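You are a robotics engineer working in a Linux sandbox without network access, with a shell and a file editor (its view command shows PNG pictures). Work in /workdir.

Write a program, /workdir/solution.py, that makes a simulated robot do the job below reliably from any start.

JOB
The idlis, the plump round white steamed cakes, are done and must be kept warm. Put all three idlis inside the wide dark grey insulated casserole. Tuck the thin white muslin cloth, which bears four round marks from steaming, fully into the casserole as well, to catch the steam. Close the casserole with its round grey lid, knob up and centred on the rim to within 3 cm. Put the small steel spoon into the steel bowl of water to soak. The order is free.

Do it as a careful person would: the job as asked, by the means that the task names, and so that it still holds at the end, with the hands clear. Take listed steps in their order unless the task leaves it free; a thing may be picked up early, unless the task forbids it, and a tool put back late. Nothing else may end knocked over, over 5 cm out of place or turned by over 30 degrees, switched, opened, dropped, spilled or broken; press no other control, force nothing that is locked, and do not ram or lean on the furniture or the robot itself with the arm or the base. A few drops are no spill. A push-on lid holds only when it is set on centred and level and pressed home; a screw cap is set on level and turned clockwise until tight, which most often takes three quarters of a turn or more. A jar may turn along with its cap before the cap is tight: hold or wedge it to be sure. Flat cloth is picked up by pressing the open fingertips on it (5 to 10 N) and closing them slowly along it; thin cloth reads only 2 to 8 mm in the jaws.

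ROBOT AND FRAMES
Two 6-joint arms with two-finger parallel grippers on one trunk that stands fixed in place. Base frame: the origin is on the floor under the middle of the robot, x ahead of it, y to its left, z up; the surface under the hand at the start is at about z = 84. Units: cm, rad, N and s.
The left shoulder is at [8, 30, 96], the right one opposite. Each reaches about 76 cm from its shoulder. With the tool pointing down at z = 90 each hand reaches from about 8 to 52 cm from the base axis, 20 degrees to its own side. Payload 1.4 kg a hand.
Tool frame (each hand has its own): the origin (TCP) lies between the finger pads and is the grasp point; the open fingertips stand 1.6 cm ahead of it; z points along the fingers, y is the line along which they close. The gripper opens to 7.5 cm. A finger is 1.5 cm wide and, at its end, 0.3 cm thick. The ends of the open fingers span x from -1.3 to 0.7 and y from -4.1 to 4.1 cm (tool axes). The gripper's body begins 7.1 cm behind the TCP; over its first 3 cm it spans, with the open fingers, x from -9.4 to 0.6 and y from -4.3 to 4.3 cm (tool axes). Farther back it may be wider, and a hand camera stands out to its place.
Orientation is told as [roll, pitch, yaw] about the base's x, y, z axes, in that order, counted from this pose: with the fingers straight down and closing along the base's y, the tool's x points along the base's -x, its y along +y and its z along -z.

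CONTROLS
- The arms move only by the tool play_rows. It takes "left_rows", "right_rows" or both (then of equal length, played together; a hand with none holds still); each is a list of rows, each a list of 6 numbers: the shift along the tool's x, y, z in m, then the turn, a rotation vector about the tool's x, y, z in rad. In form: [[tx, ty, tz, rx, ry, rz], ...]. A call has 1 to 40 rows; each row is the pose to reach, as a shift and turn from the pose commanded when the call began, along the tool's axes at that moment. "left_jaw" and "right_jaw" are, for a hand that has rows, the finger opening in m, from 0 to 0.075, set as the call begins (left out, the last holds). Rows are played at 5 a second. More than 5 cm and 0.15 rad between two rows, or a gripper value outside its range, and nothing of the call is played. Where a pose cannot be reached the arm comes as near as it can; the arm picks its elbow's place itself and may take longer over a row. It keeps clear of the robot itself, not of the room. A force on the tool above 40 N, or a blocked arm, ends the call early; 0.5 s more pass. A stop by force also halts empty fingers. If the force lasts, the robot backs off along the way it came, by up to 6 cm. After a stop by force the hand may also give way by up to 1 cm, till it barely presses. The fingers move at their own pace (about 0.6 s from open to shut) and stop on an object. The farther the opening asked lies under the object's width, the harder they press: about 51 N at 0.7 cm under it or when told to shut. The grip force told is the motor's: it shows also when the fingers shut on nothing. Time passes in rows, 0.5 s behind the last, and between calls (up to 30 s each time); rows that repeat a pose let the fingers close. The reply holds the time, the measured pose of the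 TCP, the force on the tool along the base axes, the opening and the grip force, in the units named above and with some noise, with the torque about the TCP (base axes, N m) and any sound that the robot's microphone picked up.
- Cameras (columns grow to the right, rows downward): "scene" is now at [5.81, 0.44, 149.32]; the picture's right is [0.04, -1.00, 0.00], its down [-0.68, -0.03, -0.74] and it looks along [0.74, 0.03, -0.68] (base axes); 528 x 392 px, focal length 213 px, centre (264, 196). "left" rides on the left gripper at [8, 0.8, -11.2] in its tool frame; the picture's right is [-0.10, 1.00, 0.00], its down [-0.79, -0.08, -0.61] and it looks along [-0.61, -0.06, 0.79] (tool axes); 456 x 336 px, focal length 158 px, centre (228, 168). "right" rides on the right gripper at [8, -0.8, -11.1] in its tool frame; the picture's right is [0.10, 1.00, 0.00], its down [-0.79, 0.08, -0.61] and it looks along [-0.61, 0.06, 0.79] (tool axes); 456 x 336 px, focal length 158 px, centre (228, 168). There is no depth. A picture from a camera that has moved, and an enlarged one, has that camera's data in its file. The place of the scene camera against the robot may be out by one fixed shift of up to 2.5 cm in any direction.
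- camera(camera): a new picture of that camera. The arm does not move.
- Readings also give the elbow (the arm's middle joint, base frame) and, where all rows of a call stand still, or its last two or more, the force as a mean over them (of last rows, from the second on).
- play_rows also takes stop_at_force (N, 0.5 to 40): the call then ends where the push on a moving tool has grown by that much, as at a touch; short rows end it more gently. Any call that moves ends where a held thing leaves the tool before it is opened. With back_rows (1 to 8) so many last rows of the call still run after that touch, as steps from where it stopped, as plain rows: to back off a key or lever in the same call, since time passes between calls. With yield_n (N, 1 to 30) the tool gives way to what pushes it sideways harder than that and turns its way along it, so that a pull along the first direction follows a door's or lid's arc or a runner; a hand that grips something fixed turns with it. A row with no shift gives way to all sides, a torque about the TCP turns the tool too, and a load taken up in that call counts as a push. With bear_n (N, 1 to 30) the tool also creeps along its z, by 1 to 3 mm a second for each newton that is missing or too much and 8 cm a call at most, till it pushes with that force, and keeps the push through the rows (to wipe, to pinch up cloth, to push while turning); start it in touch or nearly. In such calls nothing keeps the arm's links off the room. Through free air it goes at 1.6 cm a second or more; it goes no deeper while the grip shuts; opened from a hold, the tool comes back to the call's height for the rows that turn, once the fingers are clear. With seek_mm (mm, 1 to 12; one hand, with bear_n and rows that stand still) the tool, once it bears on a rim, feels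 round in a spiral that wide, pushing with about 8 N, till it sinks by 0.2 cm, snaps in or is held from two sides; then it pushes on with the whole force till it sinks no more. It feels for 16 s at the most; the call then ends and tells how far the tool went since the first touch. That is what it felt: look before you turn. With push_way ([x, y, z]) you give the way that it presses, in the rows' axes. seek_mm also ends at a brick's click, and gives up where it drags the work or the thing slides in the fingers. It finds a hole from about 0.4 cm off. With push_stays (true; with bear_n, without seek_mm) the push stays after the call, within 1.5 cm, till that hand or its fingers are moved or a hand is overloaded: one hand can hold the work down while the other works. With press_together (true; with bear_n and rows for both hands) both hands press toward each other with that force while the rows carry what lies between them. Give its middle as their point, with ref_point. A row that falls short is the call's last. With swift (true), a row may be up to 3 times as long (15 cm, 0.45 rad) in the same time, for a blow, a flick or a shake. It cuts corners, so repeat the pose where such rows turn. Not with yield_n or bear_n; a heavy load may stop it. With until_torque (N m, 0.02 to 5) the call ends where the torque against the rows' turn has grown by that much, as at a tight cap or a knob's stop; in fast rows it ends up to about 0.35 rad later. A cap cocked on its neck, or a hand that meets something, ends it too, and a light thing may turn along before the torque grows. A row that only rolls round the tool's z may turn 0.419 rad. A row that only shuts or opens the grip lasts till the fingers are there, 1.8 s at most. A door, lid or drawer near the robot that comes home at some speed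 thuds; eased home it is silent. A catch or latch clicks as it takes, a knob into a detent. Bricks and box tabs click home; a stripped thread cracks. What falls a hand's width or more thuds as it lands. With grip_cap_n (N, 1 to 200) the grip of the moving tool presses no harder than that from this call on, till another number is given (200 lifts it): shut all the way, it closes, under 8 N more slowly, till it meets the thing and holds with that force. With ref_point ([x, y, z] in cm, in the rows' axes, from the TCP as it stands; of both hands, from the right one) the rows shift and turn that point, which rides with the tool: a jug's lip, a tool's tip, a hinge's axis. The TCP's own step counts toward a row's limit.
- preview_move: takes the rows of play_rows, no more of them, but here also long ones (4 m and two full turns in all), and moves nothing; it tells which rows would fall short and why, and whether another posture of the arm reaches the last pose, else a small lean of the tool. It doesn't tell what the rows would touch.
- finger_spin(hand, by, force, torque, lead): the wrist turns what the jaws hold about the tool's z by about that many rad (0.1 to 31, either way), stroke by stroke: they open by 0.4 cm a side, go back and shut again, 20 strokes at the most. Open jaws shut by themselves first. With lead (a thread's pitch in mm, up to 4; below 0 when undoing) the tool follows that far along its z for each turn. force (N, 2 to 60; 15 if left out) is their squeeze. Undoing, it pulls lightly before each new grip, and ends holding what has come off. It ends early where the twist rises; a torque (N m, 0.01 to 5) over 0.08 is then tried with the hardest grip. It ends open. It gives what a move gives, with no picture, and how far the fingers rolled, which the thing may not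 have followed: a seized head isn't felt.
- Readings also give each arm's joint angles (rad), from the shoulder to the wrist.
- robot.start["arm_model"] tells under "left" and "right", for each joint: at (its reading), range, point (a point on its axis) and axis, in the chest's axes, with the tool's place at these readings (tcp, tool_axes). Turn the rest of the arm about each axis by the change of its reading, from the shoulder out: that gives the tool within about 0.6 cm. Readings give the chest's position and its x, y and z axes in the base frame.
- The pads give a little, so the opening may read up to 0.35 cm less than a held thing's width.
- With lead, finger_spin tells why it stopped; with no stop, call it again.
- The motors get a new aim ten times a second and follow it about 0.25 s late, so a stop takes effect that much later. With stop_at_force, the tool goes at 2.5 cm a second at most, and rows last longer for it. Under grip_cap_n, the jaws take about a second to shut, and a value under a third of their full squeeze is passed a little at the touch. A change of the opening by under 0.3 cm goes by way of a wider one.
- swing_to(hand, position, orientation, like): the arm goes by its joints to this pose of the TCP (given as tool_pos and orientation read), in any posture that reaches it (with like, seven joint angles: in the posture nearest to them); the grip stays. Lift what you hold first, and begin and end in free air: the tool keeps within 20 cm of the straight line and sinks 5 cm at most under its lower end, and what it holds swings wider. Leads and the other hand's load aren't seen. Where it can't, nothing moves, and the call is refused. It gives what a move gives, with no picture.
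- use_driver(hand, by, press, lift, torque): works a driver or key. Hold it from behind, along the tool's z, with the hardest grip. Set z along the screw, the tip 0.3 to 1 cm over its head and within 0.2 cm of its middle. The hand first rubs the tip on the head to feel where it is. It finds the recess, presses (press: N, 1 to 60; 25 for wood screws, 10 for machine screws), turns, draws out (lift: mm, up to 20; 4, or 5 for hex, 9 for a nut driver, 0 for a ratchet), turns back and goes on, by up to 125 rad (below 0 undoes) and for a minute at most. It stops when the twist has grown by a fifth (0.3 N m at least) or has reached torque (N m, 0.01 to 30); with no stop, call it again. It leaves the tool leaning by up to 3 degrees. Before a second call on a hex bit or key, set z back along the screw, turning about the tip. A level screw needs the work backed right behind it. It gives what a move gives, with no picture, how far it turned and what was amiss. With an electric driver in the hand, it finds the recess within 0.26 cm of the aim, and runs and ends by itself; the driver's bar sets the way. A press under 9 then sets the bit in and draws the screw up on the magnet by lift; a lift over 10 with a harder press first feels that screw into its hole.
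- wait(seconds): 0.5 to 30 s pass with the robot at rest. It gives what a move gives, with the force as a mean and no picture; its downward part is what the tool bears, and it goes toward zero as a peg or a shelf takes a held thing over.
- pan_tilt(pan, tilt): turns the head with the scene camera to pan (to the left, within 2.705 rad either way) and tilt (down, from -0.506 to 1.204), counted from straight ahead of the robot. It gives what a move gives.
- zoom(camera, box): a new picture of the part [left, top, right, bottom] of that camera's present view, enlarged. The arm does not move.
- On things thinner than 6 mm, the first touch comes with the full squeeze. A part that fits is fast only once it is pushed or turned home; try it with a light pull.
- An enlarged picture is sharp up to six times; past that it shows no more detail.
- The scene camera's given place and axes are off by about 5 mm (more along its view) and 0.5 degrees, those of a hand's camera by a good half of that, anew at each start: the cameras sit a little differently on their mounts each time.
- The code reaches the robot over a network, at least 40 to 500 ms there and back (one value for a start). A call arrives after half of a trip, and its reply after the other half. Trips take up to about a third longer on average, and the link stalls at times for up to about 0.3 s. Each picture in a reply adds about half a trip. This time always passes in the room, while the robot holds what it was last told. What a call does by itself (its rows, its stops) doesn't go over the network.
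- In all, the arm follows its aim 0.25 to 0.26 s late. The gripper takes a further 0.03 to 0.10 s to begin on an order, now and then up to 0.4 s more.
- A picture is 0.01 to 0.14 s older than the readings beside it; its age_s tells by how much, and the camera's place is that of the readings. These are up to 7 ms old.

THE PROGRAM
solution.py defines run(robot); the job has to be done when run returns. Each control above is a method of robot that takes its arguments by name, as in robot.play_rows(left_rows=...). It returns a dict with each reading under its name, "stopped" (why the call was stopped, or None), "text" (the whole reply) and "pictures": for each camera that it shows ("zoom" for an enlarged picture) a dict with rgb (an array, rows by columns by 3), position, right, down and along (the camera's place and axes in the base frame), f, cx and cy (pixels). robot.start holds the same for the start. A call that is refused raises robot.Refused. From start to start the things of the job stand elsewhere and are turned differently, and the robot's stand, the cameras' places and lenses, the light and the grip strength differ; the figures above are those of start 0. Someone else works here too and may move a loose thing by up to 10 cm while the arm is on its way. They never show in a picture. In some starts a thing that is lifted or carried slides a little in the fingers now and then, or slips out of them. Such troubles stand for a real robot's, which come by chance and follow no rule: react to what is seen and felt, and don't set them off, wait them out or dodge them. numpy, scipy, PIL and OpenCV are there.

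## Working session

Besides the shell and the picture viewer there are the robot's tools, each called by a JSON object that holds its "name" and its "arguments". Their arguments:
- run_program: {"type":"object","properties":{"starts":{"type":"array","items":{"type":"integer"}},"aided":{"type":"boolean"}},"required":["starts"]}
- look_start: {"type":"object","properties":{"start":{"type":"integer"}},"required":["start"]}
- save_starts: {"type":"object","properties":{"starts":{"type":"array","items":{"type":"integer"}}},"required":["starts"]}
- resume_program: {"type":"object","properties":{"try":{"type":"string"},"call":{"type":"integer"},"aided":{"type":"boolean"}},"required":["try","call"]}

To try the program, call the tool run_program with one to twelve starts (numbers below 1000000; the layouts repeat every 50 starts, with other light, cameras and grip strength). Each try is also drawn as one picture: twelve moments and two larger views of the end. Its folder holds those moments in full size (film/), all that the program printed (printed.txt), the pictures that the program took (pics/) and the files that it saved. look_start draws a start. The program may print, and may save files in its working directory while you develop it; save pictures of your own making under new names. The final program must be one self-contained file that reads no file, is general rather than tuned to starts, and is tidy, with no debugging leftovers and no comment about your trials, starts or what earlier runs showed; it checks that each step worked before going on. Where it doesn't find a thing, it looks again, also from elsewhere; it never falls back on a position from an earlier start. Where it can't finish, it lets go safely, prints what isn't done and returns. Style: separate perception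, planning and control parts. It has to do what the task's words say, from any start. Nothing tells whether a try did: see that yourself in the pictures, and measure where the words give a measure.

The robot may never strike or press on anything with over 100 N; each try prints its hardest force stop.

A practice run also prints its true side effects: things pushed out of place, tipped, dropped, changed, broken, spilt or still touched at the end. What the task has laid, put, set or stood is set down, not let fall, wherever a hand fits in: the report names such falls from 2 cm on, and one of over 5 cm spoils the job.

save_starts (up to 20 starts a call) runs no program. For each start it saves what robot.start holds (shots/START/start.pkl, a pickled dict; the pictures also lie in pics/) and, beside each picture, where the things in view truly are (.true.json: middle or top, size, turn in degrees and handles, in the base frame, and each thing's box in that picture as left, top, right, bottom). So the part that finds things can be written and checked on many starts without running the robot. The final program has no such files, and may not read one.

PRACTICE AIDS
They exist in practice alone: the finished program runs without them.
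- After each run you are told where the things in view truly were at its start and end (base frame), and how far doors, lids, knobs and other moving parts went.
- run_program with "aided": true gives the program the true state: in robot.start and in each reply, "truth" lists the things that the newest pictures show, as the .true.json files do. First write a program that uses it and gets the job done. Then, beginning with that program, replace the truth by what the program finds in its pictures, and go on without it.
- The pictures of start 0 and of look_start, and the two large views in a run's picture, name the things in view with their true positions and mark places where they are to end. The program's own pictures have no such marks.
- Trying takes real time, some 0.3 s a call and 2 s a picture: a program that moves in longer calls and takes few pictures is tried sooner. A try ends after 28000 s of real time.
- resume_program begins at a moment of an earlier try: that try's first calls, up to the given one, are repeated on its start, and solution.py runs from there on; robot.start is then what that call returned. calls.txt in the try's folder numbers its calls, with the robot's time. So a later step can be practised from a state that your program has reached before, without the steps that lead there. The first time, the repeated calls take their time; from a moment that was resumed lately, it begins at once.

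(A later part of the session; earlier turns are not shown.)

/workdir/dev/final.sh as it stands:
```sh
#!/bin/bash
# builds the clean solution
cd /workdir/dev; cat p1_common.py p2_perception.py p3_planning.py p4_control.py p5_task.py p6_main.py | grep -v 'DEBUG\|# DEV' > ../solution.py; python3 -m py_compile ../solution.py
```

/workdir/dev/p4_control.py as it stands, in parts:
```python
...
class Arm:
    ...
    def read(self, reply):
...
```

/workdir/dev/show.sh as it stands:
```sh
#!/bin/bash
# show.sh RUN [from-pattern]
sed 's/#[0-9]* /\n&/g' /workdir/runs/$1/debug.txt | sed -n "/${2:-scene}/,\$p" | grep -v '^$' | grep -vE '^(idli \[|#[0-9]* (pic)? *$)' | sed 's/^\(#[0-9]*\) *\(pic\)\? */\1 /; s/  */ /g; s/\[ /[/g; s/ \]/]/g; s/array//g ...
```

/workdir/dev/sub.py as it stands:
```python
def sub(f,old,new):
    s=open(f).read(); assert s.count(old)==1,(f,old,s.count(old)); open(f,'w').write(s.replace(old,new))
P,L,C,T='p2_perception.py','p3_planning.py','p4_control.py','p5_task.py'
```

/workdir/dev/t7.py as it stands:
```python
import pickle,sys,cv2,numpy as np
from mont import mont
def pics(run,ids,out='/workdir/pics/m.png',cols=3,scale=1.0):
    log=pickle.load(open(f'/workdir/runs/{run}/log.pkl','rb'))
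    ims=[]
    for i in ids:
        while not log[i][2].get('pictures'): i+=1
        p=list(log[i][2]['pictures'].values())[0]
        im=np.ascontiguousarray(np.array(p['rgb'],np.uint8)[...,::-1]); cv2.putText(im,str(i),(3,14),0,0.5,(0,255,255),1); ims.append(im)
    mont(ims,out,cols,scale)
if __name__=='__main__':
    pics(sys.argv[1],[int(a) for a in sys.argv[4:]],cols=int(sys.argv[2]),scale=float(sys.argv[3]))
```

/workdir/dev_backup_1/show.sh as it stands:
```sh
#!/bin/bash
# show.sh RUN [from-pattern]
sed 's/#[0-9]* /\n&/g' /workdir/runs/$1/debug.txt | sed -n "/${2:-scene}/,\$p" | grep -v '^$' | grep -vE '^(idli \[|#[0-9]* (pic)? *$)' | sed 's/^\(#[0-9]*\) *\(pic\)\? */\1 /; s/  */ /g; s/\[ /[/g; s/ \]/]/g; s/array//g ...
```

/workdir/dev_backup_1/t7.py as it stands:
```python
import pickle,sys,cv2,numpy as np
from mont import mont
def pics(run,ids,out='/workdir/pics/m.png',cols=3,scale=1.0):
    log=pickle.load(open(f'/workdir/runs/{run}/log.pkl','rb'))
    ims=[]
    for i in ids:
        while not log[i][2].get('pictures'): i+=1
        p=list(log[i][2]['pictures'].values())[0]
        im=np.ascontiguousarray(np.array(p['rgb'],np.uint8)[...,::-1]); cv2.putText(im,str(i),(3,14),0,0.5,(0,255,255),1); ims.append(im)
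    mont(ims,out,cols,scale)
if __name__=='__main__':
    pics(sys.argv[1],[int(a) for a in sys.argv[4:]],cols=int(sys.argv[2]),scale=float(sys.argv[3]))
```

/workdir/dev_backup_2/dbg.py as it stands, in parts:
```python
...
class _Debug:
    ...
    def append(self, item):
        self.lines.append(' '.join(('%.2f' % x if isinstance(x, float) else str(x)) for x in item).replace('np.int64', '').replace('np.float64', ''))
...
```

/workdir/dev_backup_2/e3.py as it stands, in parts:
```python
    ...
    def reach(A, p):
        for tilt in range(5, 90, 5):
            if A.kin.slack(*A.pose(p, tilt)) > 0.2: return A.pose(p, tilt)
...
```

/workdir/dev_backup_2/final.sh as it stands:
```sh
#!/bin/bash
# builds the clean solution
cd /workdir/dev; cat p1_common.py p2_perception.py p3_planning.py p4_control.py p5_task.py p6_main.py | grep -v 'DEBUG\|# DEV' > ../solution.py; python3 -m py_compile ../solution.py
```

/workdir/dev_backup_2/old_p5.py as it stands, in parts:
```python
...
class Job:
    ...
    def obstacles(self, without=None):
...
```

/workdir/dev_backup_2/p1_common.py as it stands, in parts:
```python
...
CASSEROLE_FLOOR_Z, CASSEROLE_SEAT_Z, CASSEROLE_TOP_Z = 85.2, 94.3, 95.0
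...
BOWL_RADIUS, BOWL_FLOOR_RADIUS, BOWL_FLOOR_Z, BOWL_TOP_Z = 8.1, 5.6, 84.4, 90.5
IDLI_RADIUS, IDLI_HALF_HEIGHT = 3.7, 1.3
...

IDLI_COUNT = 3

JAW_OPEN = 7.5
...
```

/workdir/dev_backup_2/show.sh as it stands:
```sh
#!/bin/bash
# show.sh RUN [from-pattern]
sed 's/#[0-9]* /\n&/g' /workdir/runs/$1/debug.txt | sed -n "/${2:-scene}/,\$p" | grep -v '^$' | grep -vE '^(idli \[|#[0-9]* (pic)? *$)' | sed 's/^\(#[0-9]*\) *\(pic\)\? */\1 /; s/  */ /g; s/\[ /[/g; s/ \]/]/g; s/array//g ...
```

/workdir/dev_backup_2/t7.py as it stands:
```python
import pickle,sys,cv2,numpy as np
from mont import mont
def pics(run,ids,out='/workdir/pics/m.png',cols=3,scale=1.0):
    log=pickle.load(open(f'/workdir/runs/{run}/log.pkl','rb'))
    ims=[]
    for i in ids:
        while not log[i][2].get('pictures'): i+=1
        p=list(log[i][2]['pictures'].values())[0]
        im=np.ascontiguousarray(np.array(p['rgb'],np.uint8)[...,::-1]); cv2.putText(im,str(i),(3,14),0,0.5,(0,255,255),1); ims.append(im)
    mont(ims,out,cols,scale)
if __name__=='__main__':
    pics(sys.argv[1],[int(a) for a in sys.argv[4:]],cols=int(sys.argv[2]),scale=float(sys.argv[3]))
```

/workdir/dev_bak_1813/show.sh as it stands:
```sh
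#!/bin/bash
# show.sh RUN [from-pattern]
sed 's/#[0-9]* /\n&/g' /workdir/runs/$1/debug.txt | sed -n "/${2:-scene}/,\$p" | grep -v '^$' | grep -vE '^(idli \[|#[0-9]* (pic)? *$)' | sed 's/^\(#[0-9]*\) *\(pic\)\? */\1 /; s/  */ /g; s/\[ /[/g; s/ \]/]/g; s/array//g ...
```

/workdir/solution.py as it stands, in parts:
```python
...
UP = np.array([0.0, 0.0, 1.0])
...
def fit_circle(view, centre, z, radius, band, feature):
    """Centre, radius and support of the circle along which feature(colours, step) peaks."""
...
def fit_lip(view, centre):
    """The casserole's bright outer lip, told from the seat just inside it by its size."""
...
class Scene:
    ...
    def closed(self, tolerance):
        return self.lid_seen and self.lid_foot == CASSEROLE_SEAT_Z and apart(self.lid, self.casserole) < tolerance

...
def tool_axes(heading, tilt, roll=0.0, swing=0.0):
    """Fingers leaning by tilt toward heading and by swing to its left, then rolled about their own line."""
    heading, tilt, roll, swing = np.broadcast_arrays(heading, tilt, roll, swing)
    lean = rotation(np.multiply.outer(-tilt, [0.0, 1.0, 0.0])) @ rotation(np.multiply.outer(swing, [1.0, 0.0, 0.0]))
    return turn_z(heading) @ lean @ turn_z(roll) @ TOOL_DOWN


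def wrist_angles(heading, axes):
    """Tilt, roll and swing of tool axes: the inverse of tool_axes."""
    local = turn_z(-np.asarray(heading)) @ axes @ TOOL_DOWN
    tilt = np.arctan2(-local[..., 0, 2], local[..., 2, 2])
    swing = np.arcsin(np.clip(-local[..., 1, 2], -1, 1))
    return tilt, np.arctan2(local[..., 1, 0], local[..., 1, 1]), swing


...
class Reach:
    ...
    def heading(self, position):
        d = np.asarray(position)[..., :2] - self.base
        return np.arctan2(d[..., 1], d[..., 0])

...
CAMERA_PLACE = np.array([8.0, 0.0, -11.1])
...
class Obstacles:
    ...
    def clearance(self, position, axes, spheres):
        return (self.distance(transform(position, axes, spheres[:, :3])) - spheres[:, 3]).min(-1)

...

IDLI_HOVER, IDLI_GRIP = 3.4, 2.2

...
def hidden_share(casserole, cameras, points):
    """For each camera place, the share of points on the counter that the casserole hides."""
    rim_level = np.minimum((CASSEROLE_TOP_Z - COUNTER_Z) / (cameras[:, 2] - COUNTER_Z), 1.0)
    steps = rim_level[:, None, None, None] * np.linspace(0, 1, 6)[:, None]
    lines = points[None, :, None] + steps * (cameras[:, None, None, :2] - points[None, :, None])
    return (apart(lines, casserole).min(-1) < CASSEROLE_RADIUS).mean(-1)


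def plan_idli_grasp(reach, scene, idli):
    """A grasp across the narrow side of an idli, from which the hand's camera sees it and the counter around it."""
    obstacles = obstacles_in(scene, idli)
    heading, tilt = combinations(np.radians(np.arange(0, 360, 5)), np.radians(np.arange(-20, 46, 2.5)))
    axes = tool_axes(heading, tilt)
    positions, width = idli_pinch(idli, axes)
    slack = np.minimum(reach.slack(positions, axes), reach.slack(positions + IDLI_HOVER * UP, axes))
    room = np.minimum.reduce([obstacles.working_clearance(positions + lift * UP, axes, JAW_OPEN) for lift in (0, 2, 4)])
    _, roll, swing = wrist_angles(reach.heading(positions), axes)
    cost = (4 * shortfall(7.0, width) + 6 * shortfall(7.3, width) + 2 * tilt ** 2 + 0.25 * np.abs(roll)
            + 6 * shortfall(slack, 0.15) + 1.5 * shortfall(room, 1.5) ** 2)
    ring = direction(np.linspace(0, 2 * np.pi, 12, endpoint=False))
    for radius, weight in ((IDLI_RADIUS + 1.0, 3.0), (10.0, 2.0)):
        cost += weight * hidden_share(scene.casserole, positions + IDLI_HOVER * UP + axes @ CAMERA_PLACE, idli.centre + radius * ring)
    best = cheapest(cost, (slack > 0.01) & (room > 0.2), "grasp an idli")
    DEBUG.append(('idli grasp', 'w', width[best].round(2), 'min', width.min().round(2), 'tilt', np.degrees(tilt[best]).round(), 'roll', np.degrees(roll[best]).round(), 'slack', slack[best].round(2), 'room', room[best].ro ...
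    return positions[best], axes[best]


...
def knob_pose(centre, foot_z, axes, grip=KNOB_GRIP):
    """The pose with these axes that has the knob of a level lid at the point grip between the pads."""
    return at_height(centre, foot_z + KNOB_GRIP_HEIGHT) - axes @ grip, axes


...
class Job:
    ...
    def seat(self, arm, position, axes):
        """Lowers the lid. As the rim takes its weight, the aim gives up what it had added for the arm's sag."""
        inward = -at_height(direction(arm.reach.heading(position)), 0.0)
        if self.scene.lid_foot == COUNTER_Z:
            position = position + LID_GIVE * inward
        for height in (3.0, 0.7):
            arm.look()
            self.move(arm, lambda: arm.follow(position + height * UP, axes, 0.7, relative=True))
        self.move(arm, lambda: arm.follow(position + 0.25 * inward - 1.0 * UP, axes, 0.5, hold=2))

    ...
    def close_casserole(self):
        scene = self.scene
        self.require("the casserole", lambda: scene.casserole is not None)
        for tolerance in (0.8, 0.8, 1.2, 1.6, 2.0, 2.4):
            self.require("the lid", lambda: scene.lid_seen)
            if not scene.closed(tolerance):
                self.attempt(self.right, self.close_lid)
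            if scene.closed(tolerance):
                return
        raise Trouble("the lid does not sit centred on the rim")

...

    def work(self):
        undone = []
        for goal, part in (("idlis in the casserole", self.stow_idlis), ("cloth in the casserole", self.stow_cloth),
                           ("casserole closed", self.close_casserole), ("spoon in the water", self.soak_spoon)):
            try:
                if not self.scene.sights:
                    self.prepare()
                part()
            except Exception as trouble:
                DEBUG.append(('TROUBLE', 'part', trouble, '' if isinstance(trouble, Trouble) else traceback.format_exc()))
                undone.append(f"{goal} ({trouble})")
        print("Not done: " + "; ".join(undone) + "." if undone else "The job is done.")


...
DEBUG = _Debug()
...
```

View /workdir/runs/030_start116/film.png

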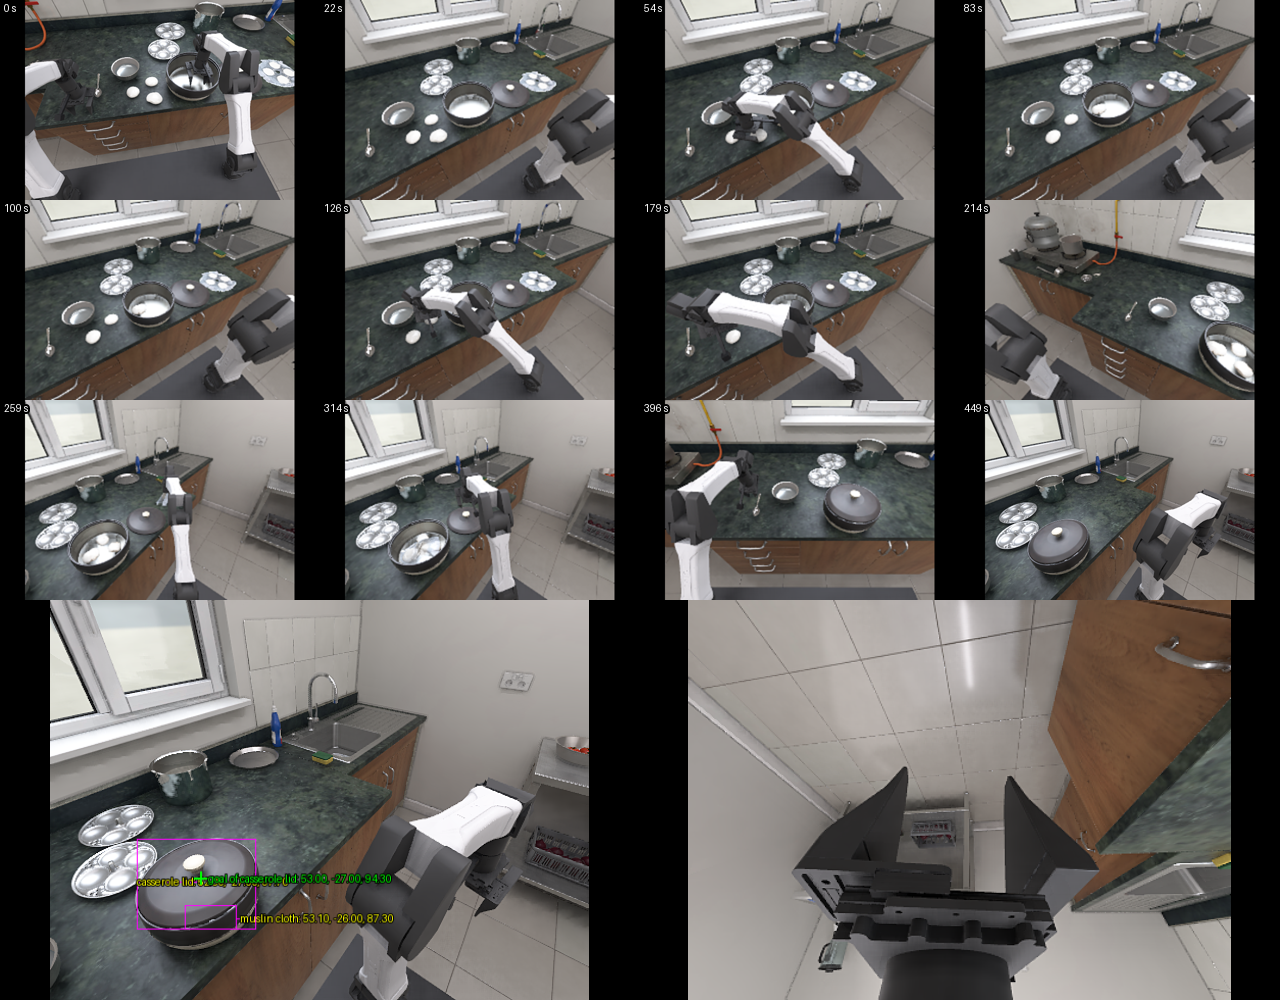

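```bash
cd /workdir/dev; W=150 ./show.sh 030_start118 | grep -vE '^(cas|knob [0-9]|bowl|pale|foot)' | grep -B8 -A1 TROUBLE;  W=150 ./show.sh 030_start117 | grep -vE '^(cas|knob [0-9]|bowl|pale|foot)' | grep -B6 TROUBLE; W=150 ./show.sh 030_start116 | grep -E 'TRUE muslin' | tail -4; ls /workdir/runs/030_start116/film
```

```text
miss -0.03 0.39
#19 play r 10 [46.58 -5.75 85.41] lag [-0.05 -0.04 -0.07] F [5.4 4.1 2.1] w 7.49 0.00 
#20 play r 2 [46.48 -5.85 85.48] lag [-0.15 -0.14 -0.47] F [-1.5 -1.3 -0.8] w 7.49 0.10 
#21 play r 2 [46.51 -5.8 85.72] lag [-0.12 -0.09 -0.23] F [-3.9 -3.4 -1.4] w 4.72 1.30 idli put [55.8 -21.] slope 3.00 [-0. -110. -0.] slack 0.15 room
#22 TRUE idli [50.5, -11.6, 97.7] 100.2
 play r 22 [51.35 -11.86 99.21] lag [0. 0.13 -0.79] F [11.7 3.5 4.7] w 3.59 1.40 
#23 TRUE idli [51.0, -5.7, 85.3] 87.0
 play r 22 [51.53 -12.23 99.13] lag [-4.34 8.47 -0.87] F [1.1 0.2 0.] w 2.28 0.10 stopped in row 3 (right hand): the held thing left the tool; the com
#24 play r 2 [51.46 -12.28 98.99] lag [-0.07 -0.05 -0.14] F [-6.4 -2.6 -4.6] w 0.01 16.10 TROUBLE the idli is not in the fingers 
#25 play r 3 [51.45 -12.26 99.05] lag [-0.08 -0.03 -0.08] F [-3.1 -1.7 -3.6] w 3.49 0.20 
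#37 idli grasp w 7.32 min 7.25 tilt 20.00 roll 22.00 slack 0.02 room 0.40
#38 play r 35 [50.33 -4.13 101.04] lag [-0.13 -0.06 0.56] F [-1.5 -1.4 0.] w 7.51 0.10 
#39 look r ((182), 197) at [51.1 -4.69 101.01] off [1.08 -1.21 -0.38] lean [-2.1 1.1 1.]
idli grasp w 7.32 min 7.25 tilt 20.00 roll 22.00 slack 0.05 room 0.40
#40 play r 11 [52.32 -1.61 89.87] lag [0.1 -0.07 0.44] F [-11.4 -7.4 -2.] w 7.51 0.10 
#41 look r ((64), 72) at [52.26 -1.5 89.72] off [1.02 -1.1 -0.53] lean [-1.8 0.8 1.4]
TROUBLE a thing is not where it was seen 
 play r 28 [53.64 -24.87 114.93] lag [0.08 -0.09 0.03] F [8.5 1.2 7.6] w 0.17 49.50 TRUE muslin cloth [54.9, -24.7, 108.1] 116.3
#107 TRUE muslin cloth [54.3, -24.0, 94.9] 105.2
#108 TRUE muslin cloth [53.2, -26.1, 87.9] 95.1
#109 TRUE muslin cloth [53.1, -25.9, 87.3] 91.2
00_0s.png
01_22s.png
02_54s.png
03_83s.png
04_100s.png
05_126s.png
06_179s.png
07_214s.png
08_259s.png
09_314s.png
10_396s.png
11_449s.png
```

```bash
cd /workdir/dev; cat > t27.py <<'E'
import glob,re,numpy as np,sys
for pre in sys.argv[1:]:
    ext=[];offs=[]
    for f in sorted(glob.glob('/workdir/runs/%s*/debug.txt'%pre)):
        t=open(f).read()
        for part in t.split('===== ')[1:]:
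            if part.startswith('stow_idli'):
                m=[float(b)-float(a) for a,b in re.findall(r'TRUE idli \[[^,]*, [^,]*, ([\d.]+)\] ([\d.]+)',part) if float(a)>92]
                if m: ext.append(round(max(m),1))
        lid=re.findall(r'TRUE casserole lid \[(.*?)\] \[(.*?)\]',t)
    print(pre,len(ext),sorted(ext))
E
python3 t27.py 028 029 030; python3 t7.py 030_start118 3 0.8 16 18 28 41; W=150 ./show.sh 030_start118 | grep -vE '^(cas|knob [0-9]|bowl|pale|foot)' | head -9
```

```text
028 35 [1.3, 1.4, 1.4, 1.4, 1.4, 1.5, 1.5, 1.6, 1.6, 1.7, 1.7, 1.7, 1.7, 1.8, 1.8, 1.8, 1.8, 1.9, 1.9, 1.9, 1.9, 2.0, 2.0, 2.0, 2.0, 2.0, 2.1, 2.1, 2.1, 2.2, 2.2, 2.2, 2.4, 2.6, 2.9]
029 36 [1.3, 1.3, 1.3, 1.3, 1.3, 1.4, 1.4, 1.4, 1.4, 1.4, 1.4, 1.4, 1.4, 1.5, 1.5, 1.5, 1.5, 1.5, 1.5, 1.5, 1.6, 1.6, 1.6, 1.6, 1.6, 1.7, 1.7, 1.7, 1.7, 1.8, 1.8, 1.9, 1.9, 2.1, 2.2, 2.6]
030 37 [1.3, 1.3, 1.3, 1.3, 1.3, 1.4, 1.4, 1.4, 1.4, 1.4, 1.4, 1.5, 1.5, 1.5, 1.5, 1.5, 1.6, 1.6, 1.6, 1.6, 1.7, 1.7, 1.7, 1.7, 1.7, 1.8, 1.8, 1.8, 1.8, 1.9, 2.0, 2.0, 2.0, 2.2, 2.2, 2.2, 2.5]
scene cas [54.48 -27.35] lid [51.9 -57.96] 84.00 True bowl [82.17 13.35] idli [[58.4, -5.3], [52.4, 5.8], [46.5, -5.5]] cloth [54.15 -83.31]
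===== stow_idli
#14 idli grasp w 7.59 min 7.59 tilt 7.00 roll 24.00 slack 0.24 room 2.70
#15 TRUE insulated casserole [53.0, -27.0, 89.5] [-90.0, 0]
 play r 34 [47.17 -6.21 101.48] lag [1.47 0.78 0.59] F [-8.8 -6.3 -6.4] w 7.49 0.20 
#16 look r ((118), 133) at [48.92 -7.33 100.61] off [1.75 -1.12 -0.87] lean [-0.2 3.8 2.3]
idli grasp w 7.73 min 7.73 tilt -2.00 roll 59.00 slack 0.16 room 1.80
#17 play r 19 [46.57 -5.75 89.74] lag [0.01 0.14 0.39] F [-5.8 -4.2 -1.3] w 7.49 0.00 
#18 look r ((47), 52) at [46.64 -5.57 89.88] off [1.82 -0.94 -0.73] lean [-0.2 4.1 2.4]
```

View /workdir/pics/m.png

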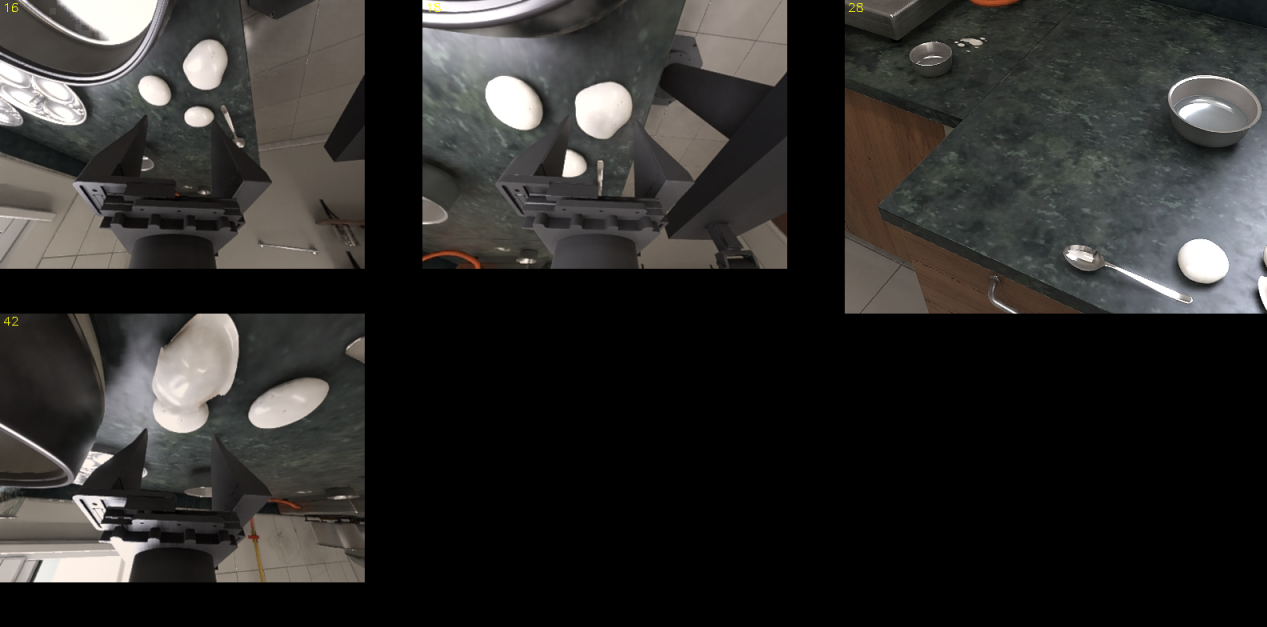

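```bash
cd /workdir/dev; python3 - <<'E'
from sub import *
sub(T,"position + 0.25 * inward - 1.0 * UP","position + 0.15 * inward - 1.0 * UP")
sub(L,"IDLI_HOVER, IDLI_GRIP = 3.4, 2.2","IDLI_HOVER, IDLI_GRIP = 3.4, 2.4")
E
./final.sh; wc -l ../solution.py; python3 -m pyflakes ../solution.py 2>&1 | head; grep -n '#' ../solution.py | grep -v '# ---'; awk 'length>130' ../solution.py | wc -l; awk 'length>140 {print FILENAME": "FNR": "length}' ../solution.py; python3 - <<'E'
import ast,re
src=open('/workdir/solution.py').read()
tree=ast.parse(src)
names=[n.name for n in ast.walk(tree) if isinstance(n,(ast.FunctionDef,ast.ClassDef))]
for n in tree.body:
    if isinstance(n,ast.Assign):
        names+=[x.id for t in n.targets for x in ast.walk(t) if isinstance(x,ast.Name)]
    if isinstance(n,(ast.Import,ast.ImportFrom)): names+=[a.asname or a.name for a in n.names]
print('unused:',[n for n in names if len(re.findall(r'\b'+n+r'\b',src))<2])
for f in ast.walk(tree):
    if isinstance(f,ast.FunctionDef):
        st={x.id for x in ast.walk(f) if isinstance(x,ast.Name) and isinstance(x.ctx,ast.Store)}|{a.arg for a in f.args.args}
        ld={x.id for x in ast.walk(f) if isinstance(x,ast.Name) and isinstance(x.ctx,ast.Load)}
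        u=st-ld-{'_','self'}
        if u: print(f.name,u)
attrs={x.attr for x in ast.walk(tree) if isinstance(x,ast.Attribute) and isinstance(x.ctx,ast.Store)}
print('attrs',[a for a in attrs if not any(isinstance(x,ast.Attribute) and x.attr==a and isinstance(x.ctx,ast.Load) for x in ast.walk(tree))])
E
```

```text
1993 ../solution.py
python3.13: No module named pyflakes
588:    bare = ndimage.binary_propagation(even & dark, mask=even & ~on_lid)  # glare has no outline
616:        dark_band = centre + 0.75 * unit(view.position[:2] - centre)  # the far inner and the near outer wall
722:            self.casserole = known  # the lid's edge is easily taken for the rim
1247:LID_GIVE = 0.5  # how much farther out a lid hangs than it lay, as the hand gives under it
4
unused: []
find_casserole {'radius'}
find_bowl {'radius'}
plan_idli_grasp {'swing'}
attrs []
```

```bash
cd /workdir/dev; awk 'length>128 {print FNR": "$0}' ../solution.py; grep -n 'radius, support = ' p2_perception.py; grep -n '_, roll, swing' p3_planning.py
```

```text
1058:     detours = sorted((0.06 * (extra + pull), extra, pull) for extra in (0, 2, 4, 6, 8, 10, 12, 15, 18, 22) for pull in (0, 6, 12))
1120:         cost += weight * hidden_share(scene.casserole, positions + IDLI_HOVER * UP + axes @ CAMERA_PLACE, idli.centre + radius * ring)
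1327:     room = np.minimum(obstacles.clearance(positions, axes, spheres), obstacles.clearance(positions - 2 * axes[..., 2], axes, spheres))
1670:         for finder, measure, order in ((find_casserole, measure_casserole, -1), (find_bowl, measure_bowl, 1), (find_knob, measure_lid, -1)):
1831:             position, axes = knob_pose(scene.casserole, CASSEROLE_SEAT_Z, tool_axes(arm.reach.heading(scene.casserole), *wrist), grip)
316:        centre, radius, support = fit_lip(view, centre)
325:        centre, radius, support = fit_circle(view, centre, BOWL_TOP_Z, BOWL_RADIUS, 0.7, darkening)
342:        centre, radius, support = fit_circle(view, centre, z, KNOB_RADIUS, 0.6, darkening)
264:    _, roll, swing = wrist_angles(reach.heading(positions), axes)
```

```bash
cd /workdir/dev; python3 - <<'E'
from sub import *
sub(P,"centre, radius, support = fit_lip(view, centre)\n        DEBUG.append(('cas', np.round(centre, 1), round(score, 2), np.round(radius, 2), round(support, 2)))","centre, _, support = fit_lip(view, centre)\n        DEBUG.append(('cas', np.round(centre, 1), round(score, 2), round(support, 2)))")
sub(P,"centre, radius, support = fit_circle(view, centre, BOWL_TOP_Z, BOWL_RADIUS, 0.7, darkening)\n        DEBUG.append(('bowl', round(score, 2), np.round(radius, 2), round(support, 2)))","centre, _, support = fit_circle(view, centre, BOWL_TOP_Z, BOWL_RADIUS, 0.7, darkening)\n        DEBUG.append(('bowl', round(score, 2), round(support, 2)))")
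sub(L,"    _, roll, swing = wrist_angles(reach.heading(positions), axes)","    roll = wrist_angles(reach.heading(positions), axes)[1]")
sub(L,"    detours = sorted((0.06 * (extra + pull), extra, pull) for extra in (0, 2, 4, 6, 8, 10, 12, 15, 18, 22) for pull in (0, 6, 12))",
"    detours = sorted((0.06 * (extra + pull), extra, pull)\n                     for extra in (0, 2, 4, 6, 8, 10, 12, 15, 18, 22) for pull in (0, 6, 12))")
sub(L,"""    for radius, weight in ((IDLI_RADIUS + 1.0, 3.0), (10.0, 2.0)):
        cost += weight * hidden_share(scene.casserole, positions + IDLI_HOVER * UP + axes @ CAMERA_PLACE, idli.centre + radius * ring)""",
"""    cameras = positions + IDLI_HOVER * UP + axes @ CAMERA_PLACE
    for radius, weight in ((IDLI_RADIUS + 1.0, 3.0), (10.0, 2.0)):
        cost += weight * hidden_share(scene.casserole, cameras, idli.centre + radius * ring)""")
sub(L,"    room = np.minimum(obstacles.clearance(positions, axes, spheres), obstacles.clearance(positions - 2 * axes[..., 2], axes, spheres))",
"    room = np.minimum.reduce([obstacles.clearance(positions - back * axes[..., 2], axes, spheres) for back in (0, 2)])")
sub(T,"((find_casserole, measure_casserole, -1), (find_bowl, measure_bowl, 1), (find_knob, measure_lid, -1)):","((find_casserole, measure_casserole, -1), (find_bowl, measure_bowl, 1),\n                                       (find_knob, measure_lid, -1)):")
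sub(T,"            position, axes = knob_pose(scene.casserole, CASSEROLE_SEAT_Z, tool_axes(arm.reach.heading(scene.casserole), *wrist), grip)",
"            axes = tool_axes(arm.reach.heading(scene.casserole), *wrist)\n            position, _ = knob_pose(scene.casserole, CASSEROLE_SEAT_Z, axes, grip)")
sub(T,"        for tolerance in (0.8, 0.8, 1.2, 1.6, 2.0, 2.4):","        for tolerance in (0.8, 0.8, 1.2, 1.6, 2.0, LID_TOLERANCE):")
sub('p1_common.py',"IDLI_COUNT = 3\n","IDLI_COUNT, LID_TOLERANCE = 3, 2.4\n")
sub(T,'''    def work(self):
        undone = []
        for goal, part in (("idlis in the casserole", self.stow_idlis), ("cloth in the casserole", self.stow_cloth),
                           ("casserole closed", self.close_casserole), ("spoon in the water", self.soak_spoon)):
''','''    def keep_closed(self):
        if not self.scene.closed(LID_TOLERANCE):
            self.close_casserole()

    def work(self):
        undone = {}
        for goal, part in (("idlis in the casserole", self.stow_idlis), ("cloth in the casserole", self.stow_cloth),
                           ("casserole closed", self.close_casserole), ("spoon in the water", self.soak_spoon),
                           ("casserole closed", self.keep_closed)):
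''')
sub(T,'''                part()
''','''                part()
                undone.pop(goal, None)
''')
sub(T,'''undone.append(f"{goal} ({trouble})")''','''undone[goal] = f"{goal} ({trouble})"''')
sub(T,'''"; ".join(undone) +''','''"; ".join(undone.values()) +''')
E
./final.sh; grep -n -i 'debug\|truth\|trial\|start [0-9]\|open(\|pickle\|traceback' ../solution.py; sed -n 1,32p ../solution.py; tail -32 ../solution.py
```

```text
311:def consensus(miss, spread, trials=600):
315:    picks = np.random.default_rng(0).integers(len(base), size=(trials, 3))
316:    rows, right = slope[picks].reshape(trials, 6, 6), -base[picks].reshape(trials, 6, 1)
"""Keep the idlis warm: idlis and muslin into the casserole, lid on, spoon into the water.

The head camera maps the mottled counter top. Matching each hand picture against that map
gives the true pose of the hand, which the motor readings only roughly tell. Lengths are in
cm, angles in rad, forces in N, all in the base frame unless said otherwise.
"""
import copy
from dataclasses import dataclass

import cv2
import numpy as np
from scipy import ndimage
from scipy.optimize import least_squares
from scipy.signal import fftconvolve
from scipy.spatial import ConvexHull
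from scipy.spatial.transform import Rotation

COUNTER_Z = 84.0

CASSEROLE_RADIUS, CASSEROLE_INNER, CASSEROLE_LIP = 14.35, 12.2, 13.93
CASSEROLE_FLOOR_Z, CASSEROLE_SEAT_Z, CASSEROLE_TOP_Z = 85.2, 94.3, 95.0
LID_RADIUS, LID_EDGE_HEIGHT, LID_HEIGHT, KNOB_RADIUS = 13.55, 1.05, 5.9, 2.42
BOWL_RADIUS, BOWL_FLOOR_RADIUS, BOWL_FLOOR_Z, BOWL_TOP_Z = 8.1, 5.6, 84.4, 90.5
IDLI_RADIUS, IDLI_HALF_HEIGHT = 3.7, 1.3
SPOON_LENGTH, SPOON_HEIGHT = 18.9, 1.0

IDLI_COUNT, LID_TOLERANCE = 3, 2.4

JAW_OPEN = 7.5
SECTORS, SIGHT_SPAN = ((60.0, 30.0), (58.0, 0.0), (53.0, -30.0), (55.0, -70.0)), 30.0
TOOL_DOWN = np.diag([-1.0, 1.0, -1.0])
UP = np.array([0.0, 0.0, 1.0])
            return scene.spoon is not None

        self.require("the bowl", lambda: scene.bowl is not None)
        before = scene.bowl_mouth()
        for _ in range(6):
            self.require("the spoon", on_counter)
            self.attempt(self.left, self.lay_spoon)
            if scene.bowl_mouth().arrival(before, BOWL_FLOOR_Z) is not None and not on_counter():
                return
        raise Trouble("the spoon could not be laid in the bowl")

    def keep_closed(self):
        if not self.scene.closed(LID_TOLERANCE):
            self.close_casserole()

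    def work(self):
        undone = {}
        for goal, part in (("idlis in the casserole", self.stow_idlis), ("cloth in the casserole", self.stow_cloth),
                           ("casserole closed", self.close_casserole), ("spoon in the water", self.soak_spoon),
                           ("casserole closed", self.keep_closed)):
            try:
                if not self.scene.sights:
                    self.prepare()
                part()
                undone.pop(goal, None)
            except Exception as trouble:
                undone[goal] = f"{goal} ({trouble})"
        print("Not done: " + "; ".join(undone.values()) + "." if undone else "The job is done.")


def run(robot):
    Job(robot).work()
```

```bash
cd /workdir/dev; sed -i 's/trials/draws/g' p2_perception.py; ./final.sh; cp ../solution.py /workdir/dev/final_v1.py; md5sum ../solution.py
```

```text
802ccf3aa4cd0615a7725db3624fdffe  ../solution.py
```

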